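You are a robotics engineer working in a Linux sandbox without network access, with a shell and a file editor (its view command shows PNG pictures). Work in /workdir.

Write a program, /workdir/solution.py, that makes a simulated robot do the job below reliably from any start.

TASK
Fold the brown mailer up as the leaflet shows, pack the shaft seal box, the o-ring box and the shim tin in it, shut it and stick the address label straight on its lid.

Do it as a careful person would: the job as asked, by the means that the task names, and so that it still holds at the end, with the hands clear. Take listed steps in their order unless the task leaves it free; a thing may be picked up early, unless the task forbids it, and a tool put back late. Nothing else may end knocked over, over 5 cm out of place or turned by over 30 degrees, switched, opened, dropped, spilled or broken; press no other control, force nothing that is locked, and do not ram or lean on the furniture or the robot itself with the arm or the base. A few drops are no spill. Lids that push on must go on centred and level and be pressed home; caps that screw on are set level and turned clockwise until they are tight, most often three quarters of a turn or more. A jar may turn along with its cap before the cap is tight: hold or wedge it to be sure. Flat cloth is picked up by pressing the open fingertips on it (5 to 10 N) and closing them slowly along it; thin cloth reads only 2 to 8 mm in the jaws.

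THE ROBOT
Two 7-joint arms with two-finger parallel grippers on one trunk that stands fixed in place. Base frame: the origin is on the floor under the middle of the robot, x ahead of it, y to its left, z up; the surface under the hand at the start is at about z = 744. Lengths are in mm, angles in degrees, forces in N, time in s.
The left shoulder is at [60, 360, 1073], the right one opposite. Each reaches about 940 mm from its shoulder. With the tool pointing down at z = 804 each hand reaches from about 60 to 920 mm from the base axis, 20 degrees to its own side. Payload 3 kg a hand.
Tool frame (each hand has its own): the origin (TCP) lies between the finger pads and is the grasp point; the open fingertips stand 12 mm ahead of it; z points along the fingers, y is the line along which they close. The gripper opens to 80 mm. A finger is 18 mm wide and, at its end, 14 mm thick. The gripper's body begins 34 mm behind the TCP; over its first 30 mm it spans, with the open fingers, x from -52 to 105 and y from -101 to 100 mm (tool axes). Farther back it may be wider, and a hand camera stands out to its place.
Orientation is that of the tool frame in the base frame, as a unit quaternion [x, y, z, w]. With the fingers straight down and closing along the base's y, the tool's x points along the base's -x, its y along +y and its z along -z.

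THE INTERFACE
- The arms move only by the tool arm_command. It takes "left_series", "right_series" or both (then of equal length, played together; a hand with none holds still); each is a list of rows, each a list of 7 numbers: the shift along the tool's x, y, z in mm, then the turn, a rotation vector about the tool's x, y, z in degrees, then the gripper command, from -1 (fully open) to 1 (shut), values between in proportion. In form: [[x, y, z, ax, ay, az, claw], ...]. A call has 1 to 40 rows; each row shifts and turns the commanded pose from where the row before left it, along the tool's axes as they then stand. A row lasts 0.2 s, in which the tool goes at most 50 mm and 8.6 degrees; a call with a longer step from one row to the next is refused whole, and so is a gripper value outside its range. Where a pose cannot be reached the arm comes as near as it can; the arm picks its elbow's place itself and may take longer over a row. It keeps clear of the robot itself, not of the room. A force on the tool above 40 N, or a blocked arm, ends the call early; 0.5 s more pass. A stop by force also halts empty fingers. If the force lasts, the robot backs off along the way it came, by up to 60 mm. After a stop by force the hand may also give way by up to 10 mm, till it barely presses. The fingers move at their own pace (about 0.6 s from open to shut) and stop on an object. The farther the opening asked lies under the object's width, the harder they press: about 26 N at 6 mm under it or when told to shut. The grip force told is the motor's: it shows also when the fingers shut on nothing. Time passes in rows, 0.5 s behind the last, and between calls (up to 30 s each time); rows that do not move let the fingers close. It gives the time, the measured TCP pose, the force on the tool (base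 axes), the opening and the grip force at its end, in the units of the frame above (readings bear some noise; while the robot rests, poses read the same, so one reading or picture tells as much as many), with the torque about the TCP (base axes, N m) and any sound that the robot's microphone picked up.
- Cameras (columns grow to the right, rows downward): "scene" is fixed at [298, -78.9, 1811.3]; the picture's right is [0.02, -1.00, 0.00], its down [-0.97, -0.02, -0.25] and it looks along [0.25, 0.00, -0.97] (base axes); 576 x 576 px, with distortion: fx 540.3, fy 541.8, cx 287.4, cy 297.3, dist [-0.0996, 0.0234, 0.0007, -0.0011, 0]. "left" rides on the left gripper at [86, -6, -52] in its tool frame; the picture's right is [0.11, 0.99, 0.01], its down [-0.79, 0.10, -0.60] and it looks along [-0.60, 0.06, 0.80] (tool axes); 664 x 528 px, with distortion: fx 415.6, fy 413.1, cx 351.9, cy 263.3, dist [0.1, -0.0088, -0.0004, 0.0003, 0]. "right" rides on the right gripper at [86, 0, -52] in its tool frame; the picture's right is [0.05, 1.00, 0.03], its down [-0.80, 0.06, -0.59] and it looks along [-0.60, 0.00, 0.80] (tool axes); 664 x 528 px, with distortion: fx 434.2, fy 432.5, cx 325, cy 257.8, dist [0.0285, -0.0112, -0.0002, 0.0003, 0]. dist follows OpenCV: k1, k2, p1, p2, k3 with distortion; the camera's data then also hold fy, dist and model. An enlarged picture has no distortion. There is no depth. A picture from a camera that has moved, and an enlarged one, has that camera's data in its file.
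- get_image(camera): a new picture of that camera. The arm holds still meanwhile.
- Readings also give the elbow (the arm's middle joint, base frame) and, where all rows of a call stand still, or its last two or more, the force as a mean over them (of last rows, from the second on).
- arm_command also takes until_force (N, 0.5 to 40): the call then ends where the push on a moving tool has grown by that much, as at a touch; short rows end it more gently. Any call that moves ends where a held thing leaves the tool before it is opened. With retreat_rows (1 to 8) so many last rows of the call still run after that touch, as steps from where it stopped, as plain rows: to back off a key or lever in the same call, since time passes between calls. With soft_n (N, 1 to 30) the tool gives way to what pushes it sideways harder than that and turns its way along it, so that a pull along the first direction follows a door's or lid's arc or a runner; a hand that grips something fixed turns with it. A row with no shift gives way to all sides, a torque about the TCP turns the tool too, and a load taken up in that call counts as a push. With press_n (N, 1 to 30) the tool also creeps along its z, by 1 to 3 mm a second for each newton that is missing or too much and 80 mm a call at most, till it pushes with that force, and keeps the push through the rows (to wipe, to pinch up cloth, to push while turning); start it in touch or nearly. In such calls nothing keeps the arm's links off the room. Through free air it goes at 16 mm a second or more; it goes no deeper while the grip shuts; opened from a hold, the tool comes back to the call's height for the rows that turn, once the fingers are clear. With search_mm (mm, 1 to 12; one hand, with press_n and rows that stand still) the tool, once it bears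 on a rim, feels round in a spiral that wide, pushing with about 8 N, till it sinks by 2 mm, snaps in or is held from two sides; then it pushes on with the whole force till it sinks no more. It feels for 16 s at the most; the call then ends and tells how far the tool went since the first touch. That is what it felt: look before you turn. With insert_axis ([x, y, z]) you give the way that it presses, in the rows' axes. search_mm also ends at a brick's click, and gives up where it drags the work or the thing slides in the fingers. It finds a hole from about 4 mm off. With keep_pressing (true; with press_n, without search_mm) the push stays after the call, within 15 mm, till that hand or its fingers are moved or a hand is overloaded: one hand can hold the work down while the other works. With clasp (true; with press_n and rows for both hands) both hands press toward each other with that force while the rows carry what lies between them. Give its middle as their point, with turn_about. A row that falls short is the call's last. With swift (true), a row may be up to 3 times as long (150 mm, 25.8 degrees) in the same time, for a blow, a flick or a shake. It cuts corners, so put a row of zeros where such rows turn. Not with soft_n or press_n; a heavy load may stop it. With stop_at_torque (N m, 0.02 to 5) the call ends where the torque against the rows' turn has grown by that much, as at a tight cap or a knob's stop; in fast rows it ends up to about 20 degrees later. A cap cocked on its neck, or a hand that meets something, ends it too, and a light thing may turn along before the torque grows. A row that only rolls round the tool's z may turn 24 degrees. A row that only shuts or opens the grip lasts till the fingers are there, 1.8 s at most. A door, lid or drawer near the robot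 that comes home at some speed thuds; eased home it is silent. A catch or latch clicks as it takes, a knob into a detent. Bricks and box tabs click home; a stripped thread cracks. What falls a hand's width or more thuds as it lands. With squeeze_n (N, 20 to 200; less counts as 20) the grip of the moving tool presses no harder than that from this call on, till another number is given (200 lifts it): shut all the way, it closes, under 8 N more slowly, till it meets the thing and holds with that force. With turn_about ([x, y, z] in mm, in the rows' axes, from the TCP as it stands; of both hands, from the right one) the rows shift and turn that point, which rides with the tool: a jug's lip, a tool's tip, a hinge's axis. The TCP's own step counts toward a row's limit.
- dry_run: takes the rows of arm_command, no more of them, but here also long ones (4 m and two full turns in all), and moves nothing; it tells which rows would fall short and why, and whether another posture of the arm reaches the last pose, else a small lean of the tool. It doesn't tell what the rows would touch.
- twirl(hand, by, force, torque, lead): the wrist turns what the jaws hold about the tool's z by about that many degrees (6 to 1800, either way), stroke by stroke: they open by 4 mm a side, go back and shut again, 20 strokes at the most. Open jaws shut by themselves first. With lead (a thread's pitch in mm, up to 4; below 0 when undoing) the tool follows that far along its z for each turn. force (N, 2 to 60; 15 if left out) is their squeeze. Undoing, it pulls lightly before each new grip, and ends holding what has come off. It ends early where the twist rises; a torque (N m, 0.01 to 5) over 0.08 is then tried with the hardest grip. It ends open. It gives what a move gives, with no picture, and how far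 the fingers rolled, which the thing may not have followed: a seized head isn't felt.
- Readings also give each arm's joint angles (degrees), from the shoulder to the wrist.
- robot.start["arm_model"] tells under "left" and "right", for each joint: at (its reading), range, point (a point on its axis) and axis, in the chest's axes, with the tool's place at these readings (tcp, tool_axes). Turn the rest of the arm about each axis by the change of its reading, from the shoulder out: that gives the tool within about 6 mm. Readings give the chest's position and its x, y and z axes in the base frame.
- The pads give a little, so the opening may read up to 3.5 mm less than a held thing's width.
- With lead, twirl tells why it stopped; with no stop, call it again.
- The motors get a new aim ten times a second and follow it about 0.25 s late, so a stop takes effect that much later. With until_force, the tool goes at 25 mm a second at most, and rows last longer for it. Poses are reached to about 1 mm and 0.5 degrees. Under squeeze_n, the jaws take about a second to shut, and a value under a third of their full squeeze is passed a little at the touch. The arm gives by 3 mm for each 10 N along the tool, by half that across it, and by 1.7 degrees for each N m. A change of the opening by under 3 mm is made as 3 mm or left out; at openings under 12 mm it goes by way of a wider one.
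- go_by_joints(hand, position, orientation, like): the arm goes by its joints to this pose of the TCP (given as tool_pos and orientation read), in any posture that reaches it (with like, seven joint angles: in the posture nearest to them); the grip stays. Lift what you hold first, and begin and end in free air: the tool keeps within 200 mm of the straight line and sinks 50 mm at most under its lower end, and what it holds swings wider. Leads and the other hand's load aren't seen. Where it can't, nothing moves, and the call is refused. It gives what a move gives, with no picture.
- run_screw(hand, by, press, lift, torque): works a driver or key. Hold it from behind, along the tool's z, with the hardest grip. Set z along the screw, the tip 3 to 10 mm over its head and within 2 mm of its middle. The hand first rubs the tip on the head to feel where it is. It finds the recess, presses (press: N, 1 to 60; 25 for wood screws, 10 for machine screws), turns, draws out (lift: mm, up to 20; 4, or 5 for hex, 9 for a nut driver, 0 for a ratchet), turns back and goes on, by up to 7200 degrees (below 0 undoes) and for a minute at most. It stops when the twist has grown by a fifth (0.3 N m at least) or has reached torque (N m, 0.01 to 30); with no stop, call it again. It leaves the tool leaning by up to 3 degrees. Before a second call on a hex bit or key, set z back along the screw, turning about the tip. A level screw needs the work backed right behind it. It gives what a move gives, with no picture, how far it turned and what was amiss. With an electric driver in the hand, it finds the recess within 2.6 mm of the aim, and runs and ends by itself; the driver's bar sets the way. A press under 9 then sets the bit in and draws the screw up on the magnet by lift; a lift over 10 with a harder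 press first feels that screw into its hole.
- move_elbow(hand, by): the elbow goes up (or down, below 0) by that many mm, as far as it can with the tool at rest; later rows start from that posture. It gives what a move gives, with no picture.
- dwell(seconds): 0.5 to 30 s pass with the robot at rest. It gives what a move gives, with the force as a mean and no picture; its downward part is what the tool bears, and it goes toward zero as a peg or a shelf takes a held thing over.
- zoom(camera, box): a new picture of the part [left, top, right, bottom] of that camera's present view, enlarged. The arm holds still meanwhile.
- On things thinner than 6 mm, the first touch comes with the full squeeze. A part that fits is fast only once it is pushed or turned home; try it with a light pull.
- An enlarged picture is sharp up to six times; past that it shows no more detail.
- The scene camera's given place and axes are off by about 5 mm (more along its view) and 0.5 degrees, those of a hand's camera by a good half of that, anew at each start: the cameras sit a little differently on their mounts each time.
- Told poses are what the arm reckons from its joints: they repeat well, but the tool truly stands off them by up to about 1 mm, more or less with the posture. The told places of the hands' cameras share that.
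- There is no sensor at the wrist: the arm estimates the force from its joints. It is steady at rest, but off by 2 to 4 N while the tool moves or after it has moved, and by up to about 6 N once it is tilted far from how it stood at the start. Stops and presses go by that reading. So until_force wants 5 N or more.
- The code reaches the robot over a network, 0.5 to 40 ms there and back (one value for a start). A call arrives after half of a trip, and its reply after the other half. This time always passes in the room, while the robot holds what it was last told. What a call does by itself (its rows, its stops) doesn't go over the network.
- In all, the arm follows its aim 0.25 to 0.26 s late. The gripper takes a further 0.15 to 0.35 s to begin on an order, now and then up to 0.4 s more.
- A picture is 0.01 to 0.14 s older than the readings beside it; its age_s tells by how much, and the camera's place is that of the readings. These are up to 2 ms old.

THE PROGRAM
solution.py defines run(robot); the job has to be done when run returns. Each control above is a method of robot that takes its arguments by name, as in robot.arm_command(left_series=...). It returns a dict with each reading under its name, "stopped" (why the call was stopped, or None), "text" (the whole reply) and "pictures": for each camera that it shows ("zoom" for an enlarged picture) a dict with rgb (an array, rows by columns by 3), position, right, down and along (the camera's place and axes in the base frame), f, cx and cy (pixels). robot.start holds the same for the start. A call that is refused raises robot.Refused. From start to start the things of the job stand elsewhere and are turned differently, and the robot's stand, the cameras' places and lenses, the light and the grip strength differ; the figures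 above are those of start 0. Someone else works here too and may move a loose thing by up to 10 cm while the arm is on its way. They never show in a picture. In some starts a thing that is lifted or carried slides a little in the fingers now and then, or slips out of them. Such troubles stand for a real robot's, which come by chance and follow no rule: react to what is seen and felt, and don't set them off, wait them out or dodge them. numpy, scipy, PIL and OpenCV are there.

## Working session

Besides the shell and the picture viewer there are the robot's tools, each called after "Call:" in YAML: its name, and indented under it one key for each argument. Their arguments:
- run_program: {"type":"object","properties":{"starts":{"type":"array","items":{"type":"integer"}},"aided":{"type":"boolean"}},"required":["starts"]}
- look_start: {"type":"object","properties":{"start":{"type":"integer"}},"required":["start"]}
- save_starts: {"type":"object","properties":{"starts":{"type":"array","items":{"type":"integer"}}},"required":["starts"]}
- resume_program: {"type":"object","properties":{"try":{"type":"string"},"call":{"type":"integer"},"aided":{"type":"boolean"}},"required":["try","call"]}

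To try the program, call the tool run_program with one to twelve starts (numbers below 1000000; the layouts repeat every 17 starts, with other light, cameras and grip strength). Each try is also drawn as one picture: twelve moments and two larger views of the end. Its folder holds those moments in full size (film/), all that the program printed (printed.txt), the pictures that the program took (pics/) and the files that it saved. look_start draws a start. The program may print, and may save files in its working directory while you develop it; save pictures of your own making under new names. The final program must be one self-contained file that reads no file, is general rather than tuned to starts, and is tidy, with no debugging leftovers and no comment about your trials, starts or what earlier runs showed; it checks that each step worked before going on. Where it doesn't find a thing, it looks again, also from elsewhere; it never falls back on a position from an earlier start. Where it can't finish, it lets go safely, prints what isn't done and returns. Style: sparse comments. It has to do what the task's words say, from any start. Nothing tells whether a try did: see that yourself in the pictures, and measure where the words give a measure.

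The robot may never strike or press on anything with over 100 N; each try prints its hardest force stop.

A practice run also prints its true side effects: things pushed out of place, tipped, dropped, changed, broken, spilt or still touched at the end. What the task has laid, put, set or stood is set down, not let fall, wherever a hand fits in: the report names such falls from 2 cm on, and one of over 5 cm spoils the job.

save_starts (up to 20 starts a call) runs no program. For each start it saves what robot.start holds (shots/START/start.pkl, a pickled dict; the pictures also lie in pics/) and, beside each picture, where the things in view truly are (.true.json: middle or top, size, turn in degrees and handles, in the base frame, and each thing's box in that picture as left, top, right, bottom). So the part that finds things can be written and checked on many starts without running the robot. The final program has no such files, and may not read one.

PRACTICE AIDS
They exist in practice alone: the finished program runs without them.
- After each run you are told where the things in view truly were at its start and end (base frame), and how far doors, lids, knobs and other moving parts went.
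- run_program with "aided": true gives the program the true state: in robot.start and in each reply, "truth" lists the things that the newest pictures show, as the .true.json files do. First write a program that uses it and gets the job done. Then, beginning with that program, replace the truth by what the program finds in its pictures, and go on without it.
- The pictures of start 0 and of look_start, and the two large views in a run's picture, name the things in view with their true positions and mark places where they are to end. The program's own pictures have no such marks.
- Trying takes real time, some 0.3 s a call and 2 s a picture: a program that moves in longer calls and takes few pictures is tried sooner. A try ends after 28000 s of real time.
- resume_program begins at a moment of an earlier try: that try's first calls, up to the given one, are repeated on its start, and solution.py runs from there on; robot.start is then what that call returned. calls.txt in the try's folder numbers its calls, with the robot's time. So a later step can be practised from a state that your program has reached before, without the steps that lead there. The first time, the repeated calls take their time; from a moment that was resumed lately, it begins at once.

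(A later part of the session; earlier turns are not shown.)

```bash
cd /workdir && cat src/c_vision.py
```

```text
# ---------------------------------------------------------------- vision

def brownness(rgb):
    red, green = np.log(rgb[..., 0] / rgb[..., 1]), np.log(rgb[..., 1] / rgb[..., 2])
    return np.clip(np.minimum(red + green, 3 * np.minimum(red, green) + 0.15) / 0.52, 0, 1)


def without_print(image):
    return cv2.morphologyEx(np.clip(image, 0, 1), cv2.MORPH_CLOSE, np.ones((13, 13)))


def purpleness(rgb):
    red, green, blue = np.log(rgb + 0.04).transpose(2, 0, 1)
    return without_print(np.minimum(red + blue - 2 * green, 2 * (red - green)) / 0.55 - 0.1)


def greenness(rgb):
    red, green, blue = np.log(rgb + 0.04).transpose(2, 0, 1)
    return without_print(np.minimum(green - red, 2 * (green - blue)) / 0.5 - 0.1)


def paleness(rgb):
    return np.clip(rgb[..., 0], 0, 1.6)


def whiteness(rgb):
    return np.clip(rgb.min(-1), 0, 1.6)


def tinness(rgb):
    """High on the tin's cream top, low on its blue rim."""
    return 3 * np.clip(np.log(rgb[..., 0] / rgb[..., 2]), -0.2, 0.08) + 0.55 * np.clip(rgb[..., 2], 0.6, 1.1)


class View:
    """An undistorted picture, its colours given as multiples of the table's."""

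    def __init__(self, camera, picture, mount, balls):
        self.camera, self.postures = camera, [balls]
        axes = np.column_stack([picture[k] for k in ("right", "down", "along")])
        self.told = pose(picture["position"], Rotation.from_matrix(axes).as_matrix())
        self.C = self.told @ nudge(mount)
        self.f = np.array([picture["f"], picture.get("fy", picture["f"])])
        self.centre = np.array([picture["cx"], picture["cy"]])
        rgb = np.asarray(picture["rgb"], np.float32) + 4
        self.size = np.array(rgb.shape[1::-1])
        if picture.get("dist") is not None:
            K = np.array([[self.f[0], 0, self.centre[0]], [0, self.f[1], self.centre[1]], [0, 0, 1]])
            maps = cv2.initUndistortRectifyMap(K, np.array(picture["dist"]), None, K, rgb.shape[1::-1], cv2.CV_32F)
            rgb = cv2.remap(rgb, *maps, cv2.INTER_LINEAR, borderMode=cv2.BORDER_REPLICATE)
        self.rgb = cv2.GaussianBlur(rgb, (0, 0), 0.6)

    def usual_colour(self, points):
        seen = points[self.sees(points)]
        return np.median(self.sample(self.rgb, seen) if len(seen) > 30 else self.rgb.reshape(-1, 3), 0)

    def project(self, points):
        P = apply(inv(self.C), points)
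        return P[..., :2] / np.maximum(P[..., 2:], 1) * self.f + self.centre

    def sample(self, image, points):
        uv = self.project(points).astype(np.float32)
        out = cv2.remap(image, uv.reshape(len(uv), -1, 2), None, cv2.INTER_LINEAR, borderMode=cv2.BORDER_REPLICATE)
        return out.reshape(uv.shape[:-1] + image.shape[2:])

    def sees(self, points, margin=3):
        """Which points lie in the picture and are not hidden by the robot."""
        uv = self.project(points)
        rays, hidden = unit(points - self.C[:3, 3]), True
        for balls in self.postures:
            centres = balls[:, :3] - self.C[:3, 3]
            tangent = (centres ** 2).sum(1) - (balls[:, 3] + margin) ** 2
            hidden &= (rays @ centres[tangent > 0].T > np.sqrt(tangent[tangent > 0])).any(-1)
        return ((uv > 8) & (uv < self.size - 9)).all(-1) & ~hidden

    def fill(self, other):
        """Takes what lies behind or near the robot from another view of the same fixed camera."""
        uv = np.dstack(np.meshgrid(*map(np.arange, self.size)))
        points = apply(self.C, 1000 * np.dstack([(uv - self.centre) / self.f, np.ones(uv.shape[:2])]))
        here, there = (sum(view.sees(points, margin) for margin in (3, 20, 55)) for view in (self, other))
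        shared = (self.rgb / other.rgb)[here * there > 0]
        self.rgb[there > here] = other.rgb[there > here] * (np.median(shared, 0) if len(shared) > 3000 else 1)
        self.postures += other.postures

    def plan(self, frame, xs, ys):
        """The picture laid on a plane, indexed by x and y, and where it is seen."""
        grid = apply(frame, np.stack(np.meshgrid(xs, ys, [0], indexing="ij"), -1)[:, :, 0])
        return self.sample(self.rgb, grid), self.sees(grid)

    def contour(self, body):
        """Points on each slab's outline in this view: the slab's number, the point, the way out."""
        eye, rows = self.C[:3, 3], []
        for k, (slab, T) in enumerate(body):
            sight = apply(inv(T), eye) - slab.edge
            on = (sight * slab.side).sum(1) * (sight * slab.face).sum(1) < 0
            out = unit(np.cross(np.cross(slab.side[on], slab.face[on]), sight[on]))
            out *= np.sign((out * (slab.side + slab.face)[on]).sum(1))[:, None]
            rows.append((np.full(on.sum(), k), apply(T, slab.edge[on]), out @ T[:3, :3].T))
        index, points, out = map(np.concatenate, zip(*rows))
        seen = self.sees(points)
        return index[seen], points[seen], out[seen]

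    def covered(self, body, points, through=False):
        """Which points lie behind the body; with `through`, also those in front of it."""
        eye = self.C[:3, 3]
        if through:
            points = eye + 5 * (points - eye)
        hidden = np.zeros(points.shape[:-1], bool)
        for slab, T in body:
            hidden |= slab.hides(apply(inv(T), eye), apply(inv(T), points))
        return hidden

    def edges(self, body, image, reach, behind=()):
        """How far outside the body's outline the image steps down, point by point."""
        index, points, out = self.contour(body)
        free = ~self.covered(body, points + 0.3 * out, True) & ~self.covered(body, points + 4 * out, True)
        free &= ~self.covered(behind, points)
        index, points, out = index[free], points[free], out[free]
        pixel = np.linalg.norm(points - self.C[:3, 3], axis=1) / self.f[0]
        if not len(points):
            return index, points, out, pixel, pixel, pixel
        n = int(min(reach / np.median(pixel), 60)) + 4
        offsets = np.arange(-n, n + 1) * pixel[:, None]
        profile = self.sample(image, points[:, None] + offsets[..., None] * out[:, None])
        drop = (profile[:, :-4] + profile[:, 1:-3] - profile[:, 3:-1] - profile[:, 4:]) / 2
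        best = 1 + (drop * (1 - 0.4 * np.abs(np.linspace(-1, 1, 2 * n - 3))))[:, 1:-1].argmax(1)
        a, b, c = (drop[np.arange(len(best)), best + i] for i in (-1, 0, 1))
        found = best + 2 - n + np.clip((c - a) / np.maximum(4 * b - 2 * a - 2 * c, 1e-6), -1, 1)
        return index, points, out, found * pixel, b, pixel


def fit(views, colour, build, guess, spread, reaches=(12, 6, 3, 2), behind=(), mounts=None):
    """Moves the body build(x) onto its outline in the views.

    Gives x, the share of the outline that was found where it should be, and the outline's seen points.
    With mounts(x), the cameras' own offsets are fitted too.
    """
    guess, spread = np.array(guess, float), np.array(spread, float)
    images = [colour(view.rgb) for view in views]

    def cameras(x):
        return [view.told @ nudge(mounts(x)[view.camera]) if mounts else view.C for view in views]

    def scaled(body):
        return np.array([T * np.r_[slab.corners.max(0) - slab.corners.min(0), 1] for slab, T in body])

    def residuals(x):
        frames = scaled(build(x))
        return np.concatenate([np.einsum("ni,nij,nj->n", plane @ inv(C), frames[index], local)
                               for C, (index, local, plane) in zip(cameras(x), marks)])

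    x = guess.copy()
    for reach in reaches:
        body, marks, strength, noise = build(x), [], [], []
        inverse = np.linalg.inv(scaled(body))
        for view, image, view.C in zip(views, images, cameras(x)):
            index, points, out, offset, drop, pixel = view.edges(body, image, reach, behind)
            local = np.einsum("nij,nj->ni", inverse[index], np.c_[points, np.ones(len(points))])
            marks.append((index, local, np.c_[out, -(out * points).sum(1) - offset] @ view.C))
            strength.append(np.clip((drop - 0.1) / 0.2, 0, 1))
            noise.append(0.5 + 0.5 * pixel)
        strength, noise = np.concatenate(strength), np.concatenate(noise)
        if len(noise) < 12:
            return guess, 0.0, 0
        r = residuals(x)
        J = np.transpose([(residuals(x + 0.01 * e) - r) / 0.01 for e in np.eye(len(x))])
        change = np.zeros(len(x))
        for scale in (reach, reach / 2, reach / 4, reach / 4):
            w = strength / (2 * noise) ** 2 / (1 + ((r + J @ change) / np.maximum(scale, noise)) ** 2) ** 2
            change = np.linalg.solve(J.T * w @ J + np.diag(spread ** -2), (guess - x) / spread ** 2 - J.T * w @ r)
        x += change
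    return x, np.mean((strength > 0.3) & (np.abs(r + J @ change) < 1 + noise)), len(noise)


def search(view, colour, body, around, span, yaws, mm, margin, count=1):
    """The likeliest level poses of a body within `span` of a point, with their scores, best first."""
    xs, ys = (np.arange(-v, v, mm) for v in span)
    rgb, seen = view.plan(pose(around), xs, ys)
    image = np.where(seen, colour(rgb) - 0.5, 0).astype(np.float32)
    eye, scores = view.C[:3, 3] - around, []
    for yaw in yaws:
        shadows = [apply(level(0, 0, 0, yaw) @ T, slab.corners) - eye for slab, T in body]
        shadows = [(eye - P * eye[2] / P[:, 2:])[:, [1, 0]] / mm for P in shadows]
        n = int(np.abs(np.vstack(shadows)).max() + margin / mm) + 2
        mask = np.ones((2 * n + 1, 2 * n + 1), np.uint8)
        for P in shadows:
            cv2.fillConvexPoly(mask, cv2.convexHull(np.round(8 * (P + n)).astype(np.int32)), 0, shift=3)
        inside = cv2.dilate(mask, None) == 0
        ring = (mask > 0) & (cv2.distanceTransform(mask, cv2.DIST_L2, 3) <= margin / mm)
        scores.append(cv2.filter2D(image, -1, inside / inside.sum() - ring / ring.sum(),
                                   borderType=cv2.BORDER_CONSTANT))
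    best, which, found = np.max(scores, 0), np.argmax(scores, 0), []
    for _ in range(count):
        i, j = np.unravel_index(best.argmax(), best.shape)
        found.append((float(best[i, j]), np.r_[around + [xs[i], ys[j], 0], yaws[which[i, j]]]))
        cv2.circle(best, (int(j), int(i)), int(30 / mm), -1, -1)
    return found


def find_table(view, z):
    """The table's frame, on its front edge with x pointing inward."""
    xs, ys, lines = np.arange(190, 520, 2), np.arange(-142, 560, 8), []
    for yaw in np.arange(-25, 25.1, 0.5):
        rgb, seen = view.plan(level(0, 0, z, yaw), xs, ys)
        seen &= np.subtract.outer(xs * cs(yaw)[0], ys * cs(yaw)[1]) > 215  # beyond the robot's stand
        shade = np.log(rgb) @ [[0.33, 2, 1], [0.33, -2, 1], [0.33, 0, -2]]
        rise = np.clip(shade[3:] - shade[:-3], -0.08, 0.08) * (seen[3:] & seen[:-3])[..., None]
        front = np.linalg.norm(rise.mean(1), axis=1)
        lines.append((front.max(), yaw, front))
    top, yaw, front = max(lines, key=lambda line: line[0])
    near = np.flatnonzero((front > 0.6 * top) & (np.abs(xs[3:] - xs[3 + front.argmax()]) < 25))
    return level(0, 0, z, yaw) @ pose(xs[near[-1]] * X)


def find_leaflet(view, table, beyond):
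    """A slab round the leaning leaflet, whose foot is the first long step to a light shade beyond this depth."""
    xs, ys, lines, plain = np.arange(300, 800, 2), np.arange(-600, 600, 8), [], []
    for yaw in np.arange(-10, 10.1, 0.5):
        rgb, seen = view.plan(table @ level(0, 0, 0, yaw), xs, ys)
        seen &= cv2.dilate(brownness(rgb), np.ones((7, 1))) < 0.5
        light, seen = np.log(rgb.min(-1).clip(0.7)), seen[3:] & seen[:-3]
        rise = np.clip(light[3:] - light[:-3], 0, 0.2) * seen
        mean = cv2.blur(rise, (45, 1))
        middle = apply(level(0, 0, 0, yaw), np.outer(xs[3:], X) + np.outer(ys[mean.argmax(1)], Y))
        lines.append(np.c_[mean.max(1), middle[:, :2], ys[mean.argmax(1)]])
        plain.extend(cv2.dilate(rise + ~seen, np.ones((7, 5))) < 0.1)
    strength, depth, across, along = np.vstack(lines).T
    strength *= depth > beyond
    nearest = depth[strength >= 0.6 * strength.max()].min()
    k = np.argmax(strength * (depth < nearest + 30))
    beside = ys[plain[k]] - along[k]
    right, left = beside[beside < -150].max(initial=-800), beside[beside > 150].min(initial=800)
    foot = table @ pose((depth[k] - 28, across[k] + (left + right) / 2, 0), rot(Y, -54))
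    return block(330, left - right + 30, -300, 0, 200), foot @ pose(165 * X)


def scan(views, M, folds, name, angles):
    """The angle at which one fold, with all that hangs on it, best explains the pictures."""
    moving = [name]
    for other, panel in PANELS.items():
        if panel[0] in moving:
            moving.append(other)
    scores = np.zeros(len(angles))
    for i, angle in enumerate(angles):
        body = mailer_body(M, {**folds, name: angle})
        for view in views:
            _, points, out = view.contour([part for part, other in zip(body, PANELS) if other in moving])
            if len(points):
                rgb = view.sample(view.rgb, points[:, None] + np.arange(-4.5, 5, 1.5)[:, None] * out[:, None])
                contrast = np.abs(np.log(rgb[:, 3:-1] / rgb[:, 1:-3])).max((1, 2))
                shown, free = ~view.covered(body, points + 0.5 * out), ~view.covered(body, points + 4 * out, True)
                brown = brownness(rgb) > 0.45
                scores[i] += (shown * (np.clip(contrast / 0.25, 0, 1) - 0.5)).sum()
                scores[i] -= 1.5 * (~brown[:, :3].any(1) | free & brown[:, -2:].all(1)).sum()
    return float(angles[np.argmax(scores - 0.05 * np.abs(angles - folds[name]))])
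```

```bash
cd /workdir && cat src/b_arms.py
```

```text
# ---------------------------------------------------------------- the arms

HAND_BALLS = np.array([(0, y, -56, 22) for y in np.linspace(-81, 81, 7)]
                      + [(0, y, -76, 29) for y in np.linspace(-72, 72, 5)]
                      + [(97, -5, -62, 22), (97, 5, -62, 22), (60, 0, -84, 14), (-38, 0, -64, 21), (0, 0, -135, 48)])
FINGER_BALLS = np.array([(0, s * y, z, r) for s in (1, -1) for y, z, r in ((8, 3, 9), (10, -10, 11), (12, -25, 13))])


def hand_balls(tools, gap):
    balls = np.vstack([FINGER_BALLS + np.sign(FINGER_BALLS) * [0, gap / 2, 0, 0], HAND_BALLS])
    centres = balls[:, :3] @ tools[:, :3, :3].transpose(0, 2, 1) + tools[:, None, :3, 3]
    return np.dstack([centres, np.tile(balls[:, 3], (len(tools), 1))])


def clearance(balls, body):
    """For each set of balls (x, y, z, radius), its distance from a list of placed slabs."""
    least = np.full(len(balls), 999.0)
    for slab, T in body:
        least = np.minimum(least, (slab.distance(apply(inv(T), balls[..., :3])) - balls[..., 3]).min(1))
    return least


def apart(a, b):
    squares = ((a[..., :3] ** 2).sum(-1)[:, :, None] + (b[..., :3] ** 2).sum(-1)[:, None]
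               - 2 * a[..., :3] @ b[..., :3].transpose(0, 2, 1))
    return (np.sqrt(squares.clip(0)) - a[:, :, None, 3] - b[:, None, :, 3]).min((1, 2))


class Chain:
    """One arm's kinematics, for many postures at once."""

    EASY = np.array([-18, 50, 57, 128, -65, 50, 10.0])
    PULL = np.array([0.05, 0.4, 0.4, 0.05, 0.3, 0.2, 0.03])
    ROOMY = np.array([16, 34, 16, 16, 16, 18, 16])

    def __init__(self, start, name):
        model = start["arm_model"][name]
        chest = pose(start["chest position"], Rotation.from_matrix(np.transpose(start["chest axes"])).as_matrix())
        self.zero = np.array(model["at"])
        self.low, self.high = np.transpose(model["range"])
        self.least = np.maximum(self.low, [-180, 0, -180, 42, -180, 0, -165])  # shoulder, elbow and wrist flip over
        self.most = self.high - [0, 0, 0, 12, 0, 0, 0]  # the forearm nears the shoulder before the elbow's stop
        self.points, self.axes = apply(chest, model["point"]), unit(model["axis"]) @ chest[:3, :3].T
        self.tool = chest @ pose(model["tcp"], Rotation.from_matrix(np.transpose(model["tool_axes"])).as_matrix())
        self.shoulder = self.balls(self.EASY[None], 0)[:, len(HAND_BALLS) + len(FINGER_BALLS):][:, :3]

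    def forward(self, q):
        turns = Rotation.from_rotvec(((q - self.zero)[..., None] * self.axes).reshape(-1, 3), degrees=True)
        turns = turns.as_matrix().reshape(-1, 7, 3, 3)
        T, points, axes = np.tile(np.eye(4), (len(q), 1, 1)), [], []
        for j in range(7):
            points.append(T[:, :3, :3] @ self.points[j] + T[:, :3, 3])
            axes.append(T[:, :3, :3] @ self.axes[j])
            T[:, :3, :3] = T[:, :3, :3] @ turns[:, j]
            T[:, :3, 3] = points[j] - T[:, :3, :3] @ self.points[j]
        return T @ self.tool, np.stack(points, 1), np.stack(axes, 1)

    def solve(self, goals, q=None, rounds=45):
        """Joint angles for the poses, and by how much they miss. Many rounds also ease the posture."""
        goals = np.asarray(goals)
        q = np.tile(self.EASY if q is None else q, (len(goals), 1))
        for left in range(rounds, 0, -1):
            T, points, axes = self.forward(q)
            twist = Rotation.from_matrix(goals[:, :3, :3] @ T[:, :3, :3].transpose(0, 2, 1)).as_rotvec()
            error = np.c_[(goals[:, :3, 3] - T[:, :3, 3]) / 300, twist][..., None]
            Jt = np.dstack([np.cross(axes, T[:, None, :3, 3] - points) / 300, axes])
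            J = Jt.transpose(0, 2, 1)
            ease = self.PULL * (self.EASY - q) + 4 * (q.clip(self.least + 22, self.high - 22) - q)
            ease = np.radians(ease)[..., None] * 0.2 * (left > 6)
            change = np.degrees(ease + Jt @ np.linalg.solve(J @ Jt + 1e-3 * np.eye(6), error - J @ ease))[..., 0]
            q = (q + change * 20 / np.abs(change).max(1, keepdims=True).clip(20)).clip(self.low, self.high)
        return q, 300 * np.linalg.norm(error, axis=(1, 2))

    def follow(self, q, path):
        """Joint angles along the path, by how much they miss, and the rows at which the elbow has to swing."""
        angles, misses, pauses, limits = [], [], [], self.ROOMY
        for row, T in enumerate(path):
            (q,), (miss,) = self.solve([T], q, 3)
            cramped = self.margins(q) < limits
            if cramped.any():
                (eased,), (error,) = self.solve([T], q, 30)
                if (self.margins(eased) - self.margins(q))[cramped].max() > 3:
                    q, miss = eased, error
                    pauses.append(row)
                limits = np.minimum(self.ROOMY, self.margins(q) - 2)
            angles.append(q)
            misses.append(miss)
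        return np.array(angles), np.array(misses), pauses

    def curve(self, q, a, b):
        """Poses between a, which is near the posture q, and b as the joints turn evenly."""
        ends = self.solve([a], q, 6)[0][0], self.solve([b], rounds=20)[0][0]
        return self.forward(np.linspace(*ends, 6)[1:-1])[0]

    def margins(self, q):
        return np.minimum(q - self.least, self.most - q) * [1, 1, 1, 2, 1, 1, 1]

    def slack(self, q):
        return self.margins(q).min(-1)

    def balls(self, q, gap, tools=None):
        T, P, A = self.forward(q)
        T = T if tools is None else np.asarray(tools)
        z = T[:, :3, 2]
        forearm = A[:, 4] * np.sign((A[:, 4] * (P[:, 4] - P[:, 3])).sum(1, keepdims=True))
        links = ((P[:, 0] - 200 * Z, P[:, 0], 70, 3), (P[:, 1], P[:, 2], 66, 5), (P[:, 3], P[:, 3], 68, 1),
                 (P[:, 4] - 384 * forearm, P[:, 4], 60, 8), (P[:, 4] - 30 * A[:, 5], P[:, 4] + 30 * A[:, 5], 60, 2),
                 (T[:, :3, 3] - 242 * z, T[:, :3, 3] - 162 * z, 50, 3))
        arm = [np.dstack([np.linspace(a, b, n, axis=1), np.full((len(q), n), r)]) for a, b, r, n in links]
        return np.concatenate([hand_balls(T, gap)] + arm, 1)


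class Arms:
    """Moves the hands along poses, clear of each other and of the hard things in `fixtures`."""

    def __init__(self, robot):
        self.robot, self.reading = robot, robot.start
        self.chain = {h: Chain(robot.start, h) for h in HANDS}
        self.aim = {h: self.at(h) for h in HANDS}
        self.gap = {h: min(self.width(h), 80) for h in HANDS}
        self.fixtures = {"stand": (block(330, 1000, -60, 0, 50), pose(self.chain["left"].points[0] * Z - 333 * Z))}
        self.table = 760
        self.heard = ""

    def at(self, h):
        return pose(self.reading[h + "_tool_pos"], Rotation.from_quat(self.reading[h + "_orientation"]).as_matrix())

    def joints(self, h):
        return np.array(self.reading[h + "_joint angles"], float)

    def width(self, h):
        return self.reading[h + "_grip_width"]

    def balls(self, h):
        return self.chain[h].balls(self.joints(h)[None], self.width(h), [self.at(h)])

    def room(self, h, balls, body):
        return np.minimum(apart(balls, self.balls(OTHER[h])), clearance(balls, [*self.fixtures.values(), *body]))

    def sweep(self, paths):
        """Each arm's balls along the paths, and the room left at each step."""
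        balls = {h: self.balls(h) for h in HANDS}
        for h, path in paths.items():
            balls[h] = self.chain[h].balls(self.chain[h].follow(self.joints(h), path)[0], self.gap[h], path)
        room = apart(*balls.values())
        for h in paths:
            room = np.minimum(room, clearance(balls[h], self.fixtures.values()))
        return balls, room

    def split(self, ways, mm, deg):
        """Cuts ways of equal length into rows, the hands keeping time."""
        paths = {h: [self.aim[h]] for h in ways}
        count = len(next(iter(ways.values())))
        for i, (far, wide) in enumerate(zip(np.broadcast_to(mm, count), np.broadcast_to(deg, count))):
            steps = {h: np.concatenate(step(paths[h][-1], ways[h][i])) for h in ways}
            n = int(1 + max(max(np.linalg.norm(d[:3]) / far, np.linalg.norm(d[3:]) / wide) for d in steps.values()))
            for h, path in paths.items():
                path += [path[-1] @ nudge(steps[h] * (k + 1) / n) for k in range(n)]
        return {h: path[1:] for h, path in paths.items()}

    def move(self, ways, mm=45, deg=8, gap=None, rest=0, **options):
        if gap is not None:
            self.gap.update({h: float(np.clip(gap, 0, 80)) for h in ways})
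        paths = self.split(ways, mm, deg)
        balls, room = self.sweep({h: [self.aim[h]] + path for h, path in paths.items()})
        require(room.min() > min(-12, room[0] - 4), "an arm has no room to move")
        low = np.min([(balls[h][..., 2] - balls[h][..., 3]).min(1) for h in paths], 0) - self.table
        tight = (np.minimum(room[1:], room[:-1]) < 35) | (low[1:] < 12)
        paths = self.split(paths, np.where(tight, 16, 49), np.where(tight, 4.1, 8.5))
        paths = {h: path + path[-1:] * rest for h, path in paths.items()}
        intended, stops = dict(self.aim), 0
        while any(paths.values()):
            count = min([self.prepare(h, path[:40]) for h, path in paths.items()])
            done = self.play({h: path[:count] for h, path in paths.items()}, options)
            intended.update({h: path[done - 1] for h, path in paths.items() if h in ways})
            paths = {h: path[done:] for h, path in paths.items()}
            if self.reading["stopped"]:
                stops += 1
                require(stops < 4 and not re.search("other arm|outside", self.reading["stopped"]), "an arm is blocked")
                if stops > 1 and "robot's body" in self.reading["stopped"]:
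                    raise OutOfReach("an arm is too near the robot's body")
                # A stop slackens both hands: creep back to where they were, then go on.
                count = 1 + len(next(iter(paths.values())))
                pace = np.where(np.arange(count) < 3, 2.5, 49)
                paths = self.split({h: [T] + paths[h] if h in ways else [T] * count for h, T in intended.items()},
                                   pace, pace.clip(0, 8.5))

    def prepare(self, h, path):
        """Gets the elbow ready for the path and tells how many of its rows the arm can then follow."""
        _, misses, pauses = self.chain[h].follow(self.joints(h), path)
        if 0 in pauses:
            self.swing_elbow(h, path[0])
        if misses[0] > 25:
            raise OutOfReach("a pose is out of reach")
        return min([row for row in [*pauses, *np.flatnonzero(misses > 25)] if row] + [len(path)])

    def play(self, paths, options):
        """Sends one call and tells how many of its rows are done."""
        def off(h, T):
            return np.abs(np.concatenate(step(self.at(h), T))).max()

        series = {}
        for h, path in paths.items():
            series[h + "_series"] = [np.r_[np.concatenate(step(A, B)), 1 - self.gap[h] / 40].tolist()
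                                     for A, B in zip([self.aim[h]] + path, path)]
        self.note(self.robot.arm_command(**series, **options))
        if self.reading["stopped"]:
            row = re.search(r"row (\d+)", self.reading["stopped"])
            return min(max(1, int(row[1]) - 1), len(path)) if row else len(path)
        short = [h for h, path in paths.items() if h + " hand out of reach" in self.reading["text"]
                 or off(h, path[-1]) > 8 + 0.3 * np.linalg.norm(self.reading[h + "_ft_force"])]
        self.aim.update({h: self.at(h) if h in short else path[-1] for h, path in paths.items()})
        if any(off(h, paths[h][-1]) > 8 for h in short):
            raise OutOfReach("a pose was out of reach")
        return len(path)

    def note(self, reading):
        self.reading = reading
        self.heard += reading.get("heard") or ""
        if reading["stopped"]:
            self.aim = {h: self.at(h) for h in HANDS}

    def go(self, h, way=None, **how):
        way = self.aim[h] if way is None else way
        self.move({h: np.reshape(way, (-1, 4, 4))}, **how)

    def feel(self, tools):
        """Presses the fingertips on a surface that they should just touch, and tells how much higher it is."""
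        self.move({h: [up(T, 10)] for h, T in tools.items()}, mm=30)
        self.move({h: [up(T, -5)] for h, T in tools.items()}, mm=0.8, rest=2)
        return {h: self.at(h)[2, 3] - T[2, 3] for h, T in tools.items()}

    def choose(self, h, ways, gap, body):
        """The first way that is in reach and clear of the body, else the least bad."""
        faults = []
        for way in ways:
            path = [self.aim[h]] + self.split({h: way}, 25, 8)[h]
            q, miss, _ = self.chain[h].follow(self.joints(h), path)
            room = self.room(h, self.chain[h].balls(q, gap, path), body)
            count = 4 * np.arange(len(room))
            wanted = np.minimum(25, np.minimum(room[0] + count, room[-1] + count[::-1]) - 5)
            slack = self.chain[h].slack(q)
            lacks = ((wanted - room).max() / 4, 2 * (wanted.clip(max=2) - room).max(), (miss.max() - 5) / 3,
                     min(8, slack[0]) - slack.min())
            faults.append(np.linalg.norm(np.clip(lacks, 0, None)))
            if faults[-1] == 0:
                break
        return ways[int(np.argmin(faults))]

    def swing_elbow(self, h, T):
        """Moves the elbow up or down to where it is best for the nearby pose T."""
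        chain = self.chain[h]
        postures = np.vstack([chain.solve([T], self.joints(h), rounds)[0] for rounds in (4, 8, 45)])
        start, first, end = chain.forward(postures)[1][:, 3, 2]
        worthwhile = np.abs(postures[2] - postures[0]).max() > min(chain.slack(postures[0]) - 12, 14)
        if worthwhile and (first - start) * (end - start) > 0:
            with suppress(self.robot.Refused):
                self.note(self.robot.move_elbow(hand=h, by=float(end - start)))

    def unwind(self, h, T, body, stretch=0):
        """Goes by the joints to the easiest posture at the pose T, if that is a change and safe; tells if it did."""
        chain, now = self.chain[h], self.joints(h)
        (easy,), (miss,) = chain.solve([T])
        if miss > 2 or chain.slack(easy) < 4 or np.abs(easy - now).max() < 25:
            return False
        # An elbow that is stretched on the way keeps the hand high.
        postures = np.array([q - stretch * np.eye(7)[3] for q in (now, easy) if stretch] + [easy])
        balls = chain.balls(np.vstack(np.linspace([now, *postures[:-1]], postures, 15, axis=1)), self.gap[h])
        room = self.room(h, balls, body).clip(max=(balls[..., 2] - balls[..., 3]).min(1) - self.table)
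        if room.min() < (0 if stretch else min(20, room[0] - 2)):
            return False
        for q, tool in zip(postures, [*chain.forward(postures)[0][:-1], T]):
            try:
                self.note(self.robot.go_by_joints(hand=h, position=tool[:3, 3].tolist(), like=q.tolist(),
                                                  orientation=Rotation.from_matrix(tool[:3, :3]).as_quat().tolist()))
            except self.robot.Refused:
                return False
            require(not self.reading["stopped"], "an arm was stopped")
            self.aim[h] = tool
        return True

    def strain(self, tools, gaps):
        """How awkward each set of hand poses is (0 is easy, 20 is hardly possible), and the arms' balls."""
        cost, balls = 0, {}
        for h, poses in tools.items():
            q, miss = self.chain[h].solve(poses, rounds=30)
            balls[h] = self.chain[h].balls(q, gaps[h], poses)
            cost += ((20 - self.chain[h].slack(q)).clip(0) / 3) ** 2 + 10 * (miss - 1).clip(0, 10)
            room = clearance(balls[h], self.fixtures.values())
            cost += ((30 - room).clip(0) / 6) ** 2 + 4 * (4 - room).clip(0)
            cost += ((75 - apart(balls[h], self.chain[OTHER[h]].shoulder)).clip(0) / 6) ** 2
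        if len(balls) > 1:
            cost += ((20 - apart(*balls.values())).clip(0) / 6) ** 2
        return cost, np.concatenate(list(balls.values()), 1)
```

```bash
cd /workdir && cat src/f_job.py
```

```text
# ---------------------------------------------------------------- the job

def slide(bench, route):
    """Slides the flat blank, caged between two fingertips, as far along the route as one cage reaches."""
    arms, options = bench.arms, []
    cameras = [cs(angle) for angle in range(0, 360, 30)]

    def worth(cost):
        count = np.argmax(np.r_[cost, np.inf] > max(16, cost[0] + 4))
        return count - 0.1 * cost[:count].mean() - 3 * max(0, cost[0] - 21) - 200 * (count < 2), count

    for cage in CAGES:
        tips = {}
        for h, corner in zip(HANDS, cage):
            tips[h] = corner, max(cameras, key=lambda camera: worth(
                arms.strain({h: route @ cage_tip(corner, camera, 2)}, {h: 0})[0]
                + 3 - 3 * OUTWARD[h] * route[:, 1, :2] @ camera))
        tools = {h: route @ cage_tip(*tips[h], 2) for h in HANDS}
        cost = arms.strain(tools, dict.fromkeys(HANDS, 0))[0]
        cost += 60 * (0.6 - unit((tools["left"] - tools["right"])[:, :3, 3])[:, 1]).clip(0)
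        options.append((worth(cost), tips))
    (score, count), tips = max(options, key=lambda option: option[0])
    require(score > -150, "there is no way to slide the blank")

    def at(frames, play, height):
        frames = np.reshape(frames, (-1, 4, 4))
        return {h: up(frames @ cage_tip(*tips[h], play), height + bench.felt.get(h, 0)) for h in HANDS}

    bench.make_room(np.vstack([hand_balls(T, 0) for T in at(route[:count], 7, 0).values()]), 12)
    bench.stand_back()
    for h, T in at(route[0], 7, 50).items():
        bench.travel(h, T[0], 0)
    bench.look()
    if np.abs(np.concatenate(step(bench.M, route[0]))).max() > 6:
        return
    if unfelt := {h: T[0] for h, T in at(bench.M, 7, 0).items() if h not in bench.felt}:
        # A tip that is far off has come down on the card or past the table's edge.
        bench.felt.update({h: rise for h, rise in arms.feel(unfelt).items() if abs(rise) < 1.8})
    arms.move(at(bench.M, 7, 8), mm=20)
    arms.move(at(bench.M, 7, 1.2), mm=2, rest=1)
    stations = [bench.M, *route[1:count]]
    for i in range(0, count, 4):
        arms.move(at(stations[i:i + 4], 2, 1.2), mm=5, deg=2)
        bench.M = stations[i:i + 4][-1]
        if any(arms.at(h)[2, 3] > arms.aim[h][2, 3] + 1.3 for h in HANDS):  # a tip has ridden up on the card
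            break
    arms.move(at(bench.M, 6, 4), mm=3)
    arms.move(at(bench.M, 6, 30), mm=15)
    bench.stand_back()
    bench.look()


def raise_front_wall(bench):
    script = front_script(128)
    plans = []
    for side in (1, -1):
        lip = pose((55 * side, -121.5, 0))
        places = [bench.table @ level(-25, y, 1.5, yaw) @ inv(lip) for y in range(-300, 400, 20)
                  for yaw in (-100, -90, -80)]
        moments = key_moments(script, side) + key_moments([work(cage_tip((1, -1), (1, 0), 2))], side)
        plans.append((*bench.best_place(moments, [M for M in places if M[1, 3] > -130]), side, lip, moments))
    goal, _, side, lip, moments = min(plans, key=lambda plan: plan[1])
    for _ in range(8):
        offset, turn = step(bench.M, goal)
        if np.linalg.norm(offset) < 15 and abs(turn[2]) < 5 and -35 < bench.depth((bench.M @ lip)[:3, 3]) < -18:
            break
        route = bench.route(goal @ pose(4 * unit(-step(goal, bench.M)[0] * [1, 1, 0])))  # the cage has some play
        bench.clear_for(route, moments, 40)
        slide(bench, route)
    else:
        raise Trouble("the blank does not come to the table's edge")
    crew = Crew(bench, side)
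    bench.stand_back()
    with crew.folding({"front": (75, 0, 110)}):
        crew.play(script)
    require(bench.folds["front"] > 60, "the front wall does not stand")


def easier_crew(bench, grip, script, sequels=([],)):
    """The crew for a script, and the one of some sets of later moments that goes best with it."""
    def cost(crew, later):
        moments = key_moments([hold(grip)] + script, crew.side) + later
        return bench.best_place(moments)[1] + min(crew.reach_cost(grip), 16)

    return min(((Crew(bench, side), later) for side in (1, -1) for later in sequels), key=lambda pair: cost(*pair))


def raise_back_wall(bench):
    folds = bench.folds
    creasing = {side: key_moments(back_over_script(42, 156), side) for side in (1, -1)}

    def grip():
        return front_grip(folds["front"], lean=-5)

    if folds["back"] < 25:
        crew, later = easier_crew(bench, grip(), back_lift_script(folds["front"]), creasing.values())
        crew.take(grip, back_lift_script(folds["front"]), later)
        with crew.folding({"back": (40, 0, 90)}):
            crew.play(back_lift_script(crew.front))
        require(folds["back"] > 25, "the back wall did not come up")
    crew = Crew(bench, min(creasing, key=lambda side: bench.rate(bench.M[None], creasing[side])[0]))
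    with crew.folding({"back": (88, 20, 125), "lid": (4, -15, 50), "front": (folds["front"], 40, 110),
                       ("back ear", 1): (-14,), ("back ear", -1): (-14,)}):
        crew.play(back_over_script(min(folds["back"], 80), 156 if folds["back"] < 65 else 159))
    require(80 < folds["back"] < 108, "the back wall does not stand")


def lock_tabs(crew):
    """Holds the liner upright in jaws that just touch it and pushes its tabs into their slots."""
    arms, gap = crew.bench.arms, 9
    for depth in (15, 13, 12, 11, 11, 10, 10, 10, 9, 9):
        if "click" not in arms.heard:
            crew.play([work(astride(10), gap=gap, rest=4), work(astride(10, depth), mm=2, rest=3)])
            gap = np.clip(gap + (-1 if arms.width(crew.hands[WORKER]) > 9.9 else 1), 5, 10)
            crew.play([work(astride(10), gap=16, rest=2)])
    crew.play([work(gap=40), work(astride(12, 120))])
    require("click" in arms.heard, "the side wall's tabs did not click home")


def fold_side(bench, side):
    folds, crew = bench.folds, Crew(bench, side)
    second = folds["rim", -side] > 75
    if folds["rim", side] > 75 and folds["side", side] > 82:
        return
    foot, front = (-94, 90) if second else (-226, 87)
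    plan = ear_script(-1, 88) + ear_script(1, 88) + side_script(front, foot) + roll_script(48)
    plan += lid_back_script(4) if second else lid_forward_script(4)
    crew.take(lambda: front_grip(front), plan, press=4, front=front)
    with crew.folding({"back": (87, 66, 100), "lid": (-12 if second else 4, -35, 25), "tuck": (5, -20, 30),
                       ("front ear", side): (84, 0, 130), ("back ear", side): (84, -16, 130)}):
        if second and folds["lid"] > -6:
            crew.play(lid_back_script(folds["lid"]))
            folds["lid"] = -12
        for end, name, wall in ((-1, "front ear", min(front, 89)), (1, "back ear", min(folds["back"], 90))):
            if folds[name, side] < 60:
                crew.play(ear_script(end, wall))
        if not second:
            crew.play(lid_forward_script(folds["lid"]))
    require(min(folds["front ear", side], folds["back ear", side]) > 60, "an ear is not folded in")
    if folds["side", side] < 28:
        with crew.folding({("side", side): (48, 0, 95)}):
            crew.play(side_script(front, foot))
        require(folds["side", side] > 28, "the side wall did not come up")
    with crew.folding({"front": (90,), "back": (88,), ("front ear", side): (90,), ("back ear", side): (90,),
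                       ("side", side): (90, 30, 95)}):
        bench.arms.heard = ""
        crew.play((roll_script if folds["liner", side] < 35 else reroll_script)(folds["side", side]))
        folds.update({("side", side): 51, ("rim", side): 45, ("liner", side): 65})
        lock_tabs(crew)
        folds.update({(name, side): 90 for name in ("side", "rim", "liner")})
        crew.play(leave(front_grip(90)))
    require(folds["side", side] > 82, "the side wall is not locked")


def lid_angle(folds):
    return folds["lid"] + folds["back"] - 88


def crease_tuck(bench):
    folds = bench.folds

    def script():
        return tuck_script(lid_angle(folds), folds["tuck"], 134 if folds["tuck"] < 40 else 137)

    crew, _ = easier_crew(bench, SIDE_GRIP, script())
    crew.take(lambda: SIDE_GRIP, script(), press=4)
    with crew.folding({"lid": (-72, -105, 10), "tuck": (78, 0, 125)}):
        crew.play(script() + leave(SIDE_GRIP))
    require(folds["tuck"] > 65 and folds["lid"] < -50, "the tuck flap is not creased")


def crease_wing(bench, side):
    folds, crew = bench.folds, Crew(bench, side)

    def script():
        return wing_script(lid_angle(folds), 160 if folds["wing", side] < 40 else 165)

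    crew.take(lambda: UPRIGHT_GRIP, [hold([SIDE_GRIP, UPRIGHT_GRIP])] * (side > 0) + script(), press=4)
    with crew.folding({"lid": (folds["lid"], -105, -40), ("wing", side): (88, 0, 125)}):
        crew.play(script() + leave(UPRIGHT_GRIP))
    require(folds["wing", side] > 80, "a wing of the lid is not creased")


def make_way(bench, part):
    """Draws the mailer away from a part."""
    toward = unit(apply(inv(bench.M), part.T[:3, 3]) * [1, 1, 0])
    crew = Crew(bench, 1 if toward[0] > 0 else -1)
    places = [bench.M @ pose(-100 * rot(Z, angle) @ toward) for angle in range(-60, 61, 20)]
    crew.carry(lambda: UPRIGHT_GRIP, bench.best_place(crew.approach(UPRIGHT_GRIP), places)[0])
    crew.play(leave(UPRIGHT_GRIP) + [LOOK])


def put_in(bench, part):
    seal, rings, tin = bench.parts
    slots = {seal: (-27, 56.5 - seal.size[:2].mean() / 2, 4), rings: (31, -5, 0),
             tin: (-27, 55.5 - seal.size[:2].mean() - tin.size[1] / 2, 4)}
    x, y, play = slots[part]
    if not bench.pick(part):
        make_way(bench, part)
        require(bench.pick(part), f"the {part.name} lies too close to the mailer")
    start = part.T @ part.grip
    over = hand((x, y - play, 95))
    lifted = bench.above(start, bench.z + 125 - start[2, 3])
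    bench.bring(bench.above(start, 30), mm=25)
    turn = np.mean([90 + wrap(yaw_of(T) - 90) for T in (start, bench.M @ over)])
    ways = [[lifted, hand(apply(bench.M, (-150, by, 110)), cs(turn)), bench.M @ over] for by in (-60, -25, 10)]
    bench.bring(bench.arms.choose("left", ways, 80, bench.mailer()), mm=35)
    bench.look()
    bench.bring(bench.M @ np.array([over, hand((x, y - play, 36))]), mm=20)
    bench.bring(bench.M @ np.array([hand((x, y - play, 21.5)), hand((x, y, 21.5))]), mm=5, rest=1)
    bench.release()
    bench.arms.go("left", bench.M @ np.array([hand((x, y, 80)), hand((x, 0, 130))]), mm=25)


def pack(bench, part):
    try:
        put_in(bench, part)
    except Slipped as mishap:
        print(f"While packing, {mishap}")
    view = bench.peer("left", bench.M[:3, 3], -bench.M[:2, 1], -22, 260)
    found = part.find([view], apply(bench.M, 1.5 * Z), (130, 130), lift=1)
    bench.look()
    require(found and (np.abs(apply(inv(bench.M), part.T[:3, 3])[:2]) < (70, 45)).all(),
            f"the {part.name} is not in the mailer")
    bench.loose.remove(part)


def shut_lid(bench):
    folds, crew = bench.folds, Crew(bench, 1)
    script = shut_script if lid_angle(folds) < 10 else reshut_script
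    if script is shut_script:
        bench.label.grip = side, swivel = label_reach(bench)
        labelling = key_moments(sum(label_scripts(LABEL_X * side, 0, swivel), []) + press_script(LABEL_X * side), side)
        crew.take(lambda: SIDE_GRIP, script(lid_angle(folds)), labelling, press=4)
    shut = {"lid": (90, -70, 92), "tuck": (90, 50, 92), "back": (90,), ("wing", 1): (90,), ("wing", -1): (90,)}
    with crew.folding(shut, {"lid": 45, "tuck": 68}):
        if lid_angle(folds) < 80:
            crew.play(script(lid_angle(folds)))
    require(lid_angle(folds) > 80, "the lid is not shut")


def label_reach(bench):
    """Which side's hand fetches the label, and how far it turns about its closing line to reach the feeder."""
    arms, swivels, options = bench.arms, np.arange(0, 56, 5), []
    for side, h in ((1, "right"), (-1, "left")):
        chain, cost = arms.chain[h], swivels / 10 - side
        for y, z, away in ((-28, 7, 0), (-28, 7, 50), (0, 100, 0)):
            tools = mirrored([back(label_hand(0, y, z, swivel), away) for swivel in swivels], side)
            q, miss = chain.solve(bench.label.T @ tools)
            balls = chain.balls(q, 46)
            room = np.minimum(clearance(balls, [arms.fixtures["stand"]]), apart(balls, arms.chain[OTHER[h]].shoulder))
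            cost += (18 - chain.slack(q)).clip(0) + miss + (25 - room).clip(0)
            cost += (np.abs(q - chain.EASY).max(1) - 130).clip(0)
        options.append((cost.min(), side, swivels[cost.argmin()]))
    return min(options)[1:]


def peel_label(bench):
    arms, label = bench.arms, bench.label
    bench.stand_back()
    before = label.T
    views = [bench.peer("right", before[:3, 3], camera, 0, 230) for camera in ((0, -1), (-1, -0.5))]
    require(label.find(views, before[:3, 3], (170, 170), lift=3), "the label is not on its feeder")
    if label.T[:3, 0] @ before[:3, 0] < 0:
        label.T = label.T @ level(0, 0, 0, 180)
    bench.note_feeder()
    if np.linalg.norm(step(before, label.T)[0]) > 30:
        label.grip = label_reach(bench)
    side, swivel = label.grip
    h = HANDS[::-side][WORKER]

    def at(y, z):
        return label.T @ mirrored(label_hand(0, y, z, swivel), side)[0]

    if h == "left":
        bench.travel("right", hand((330, -720, 1070), (-0.34, -0.94)))
    bench.travel(h, up(back(at(-28, 7), 50), 10), 46)
    del arms.fixtures["label"]
    feeder = arms.fixtures.pop("feeder")
    try:
        arms.go(h, [back(at(-28, 7), 40), at(-28, 7)], mm=12)
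        for gap, y, z in ((12, -28, 7), (12, -23, 14), (0, -23, 14)):
            arms.go(h, at(y, z), gap=gap, mm=4, rest=3)
        arms.go(h, at(-3, 64), mm=5, rest=1)
        bench.carried = label
        arms.go(h, at(0, 110), mm=25)
    finally:
        arms.fixtures["feeder"] = feeder


def label_skew(bench, crew, swivel):
    """Shows the label to the other hand's camera and tells how far it sits aside, ahead and turned in the jaws."""
    shown = up(label_lay(LABEL_X * crew.side, swivel, 71), 30)
    root = pose(apply(bench.M @ mirrored(shown, crew.side)[0], 12 * Z), bench.M[:3, :3])

    def build(x):
        return bench.label.outline(bench.label.size, root @ pose(R=rot(X, x[4])) @ level(*x[:4]) @ pose(28.5 * Y))

    for camera, lean in (((-0.6, 1), -5), ((-1, 0.4), 5), ((-0.3, 1), 10)):
        crew.play([work(shown, gap=0, far=True),
                   hold(bench.gaze((LABEL_X * crew.side, 8, 125), camera, lean, 320), gap=80, far=True)])
        x, share, count = fit([bench.view(crew.hands[HOLDER])], whiteness, build, (0, 0, 0, 0, -45), (8, 8, 1, 12, 3),
                              (16, 8, 4, 2))
        if share > 0.5 and count > 20:
            return x[[0, 1, 3]]
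    bench.carried = None
    raise Trouble("the label is not in the jaws")


def stick_label(bench):
    label = bench.label
    if bench.carried is not label:
        peel_label(bench)
    side, swivel = label.grip
    crew = Crew(bench, side)
    aside, ahead, turned = label_skew(bench, crew, swivel)
    laying, leaving = label_scripts(side * (LABEL_X - aside), np.clip(1.5 - ahead, -12, 12), swivel - side * turned)
    crew.play(laying)
    bench.carried = None
    try:
        crew.play(leaving)
    except Trouble:
        bench.stand_back()


def press_home(bench):
    """Presses label and lid down and measures the label, whose slope tells whether the lid stays shut."""
    label, (side, _) = bench.label, bench.label.grip

    def build(x):
        return label.outline(label.size, bench.M @ hinge(59 * Y + 63 * Z, X, -x[3]) @ level(x[0], x[1], 64.5, x[2]))

    Crew(bench, side).play(press_script(side * LABEL_X))
    bench.stand_back()
    bench.look()
    top, label.colour = apply(bench.M, (LABEL_X, 0, 64.5)), whiteness
    views = [bench.peer("right", top, (0, -1), -15, 240), bench.view("left")]
    require(label.find(views, top, (120, 120), lift=3), "the label is not seen on the lid")
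    seen = inv(bench.M) @ label.T
    x, y, turn, gape = fit(views, whiteness, build, (*seen[:2, 3], yaw_of(seen), 0), (9, 9, 5, 8), (12, 8, 5, 3, 2))[0]
    require(gape < 1, "the lid springs up")
    require(abs(x) < 50 and abs(y) < 14 and abs(wrap(turn, 180)) < 5, "the label is askew")


def let_go(bench, keep=None):
    arms = bench.arms
    if bench.carried in bench.parts:
        bench.set_down(bench.carried.T)
    if keep is None or bench.carried is not keep:
        for h in HANDS:
            if arms.gap[h] == 0 and arms.width(h) > 1:
                arms.go(h, gap=arms.width(h) + 20, rest=3, squeeze_n=200)
        bench.stand_back()


def plan(bench):
    return [("find the things", Bench.survey),
            ("raise the front wall", raise_front_wall),
            ("raise the back wall", raise_back_wall),
            ("fold and lock the right side", fold_side, 1),
            ("fold and lock the left side", fold_side, -1),
            ("crease the tuck flap", crease_tuck),
            ("crease the left wing", crease_wing, -1),
            ("crease the right wing", crease_wing, 1),
            *[(f"pack the {part.name}", pack, part) for part in bench.parts],
            ("shut the lid", shut_lid),
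            ("lay the label on the lid", stick_label),
            ("press label and lid down", press_home)]


def persist(bench, name, action, *details):
    """Tries a step until it works, or the same thing has gone wrong three times."""
    troubles = []
    while len(troubles) < 9 and all(troubles.count(trouble) < 3 for trouble in troubles):
        try:
            if troubles:
                let_go(bench, bench.label)
                if bench.table is not None:
                    bench.look()
            return action(bench, *details)
        except (Trouble, ValueError, bench.robot.Refused) as trouble:
            print(f"Trying to {name}: {trouble}")
            troubles.append(str(trouble))
    raise Stuck


def run(robot):
    bench = Bench(robot)
    steps = plan(bench)
    try:
        while steps:
            persist(bench, *steps[0])
            steps.pop(0)
    except Stuck:
        print("Not done:", "; ".join(name for name, *_ in steps))
    with suppress(Stuck):
        persist(bench, "let go", let_go)
```

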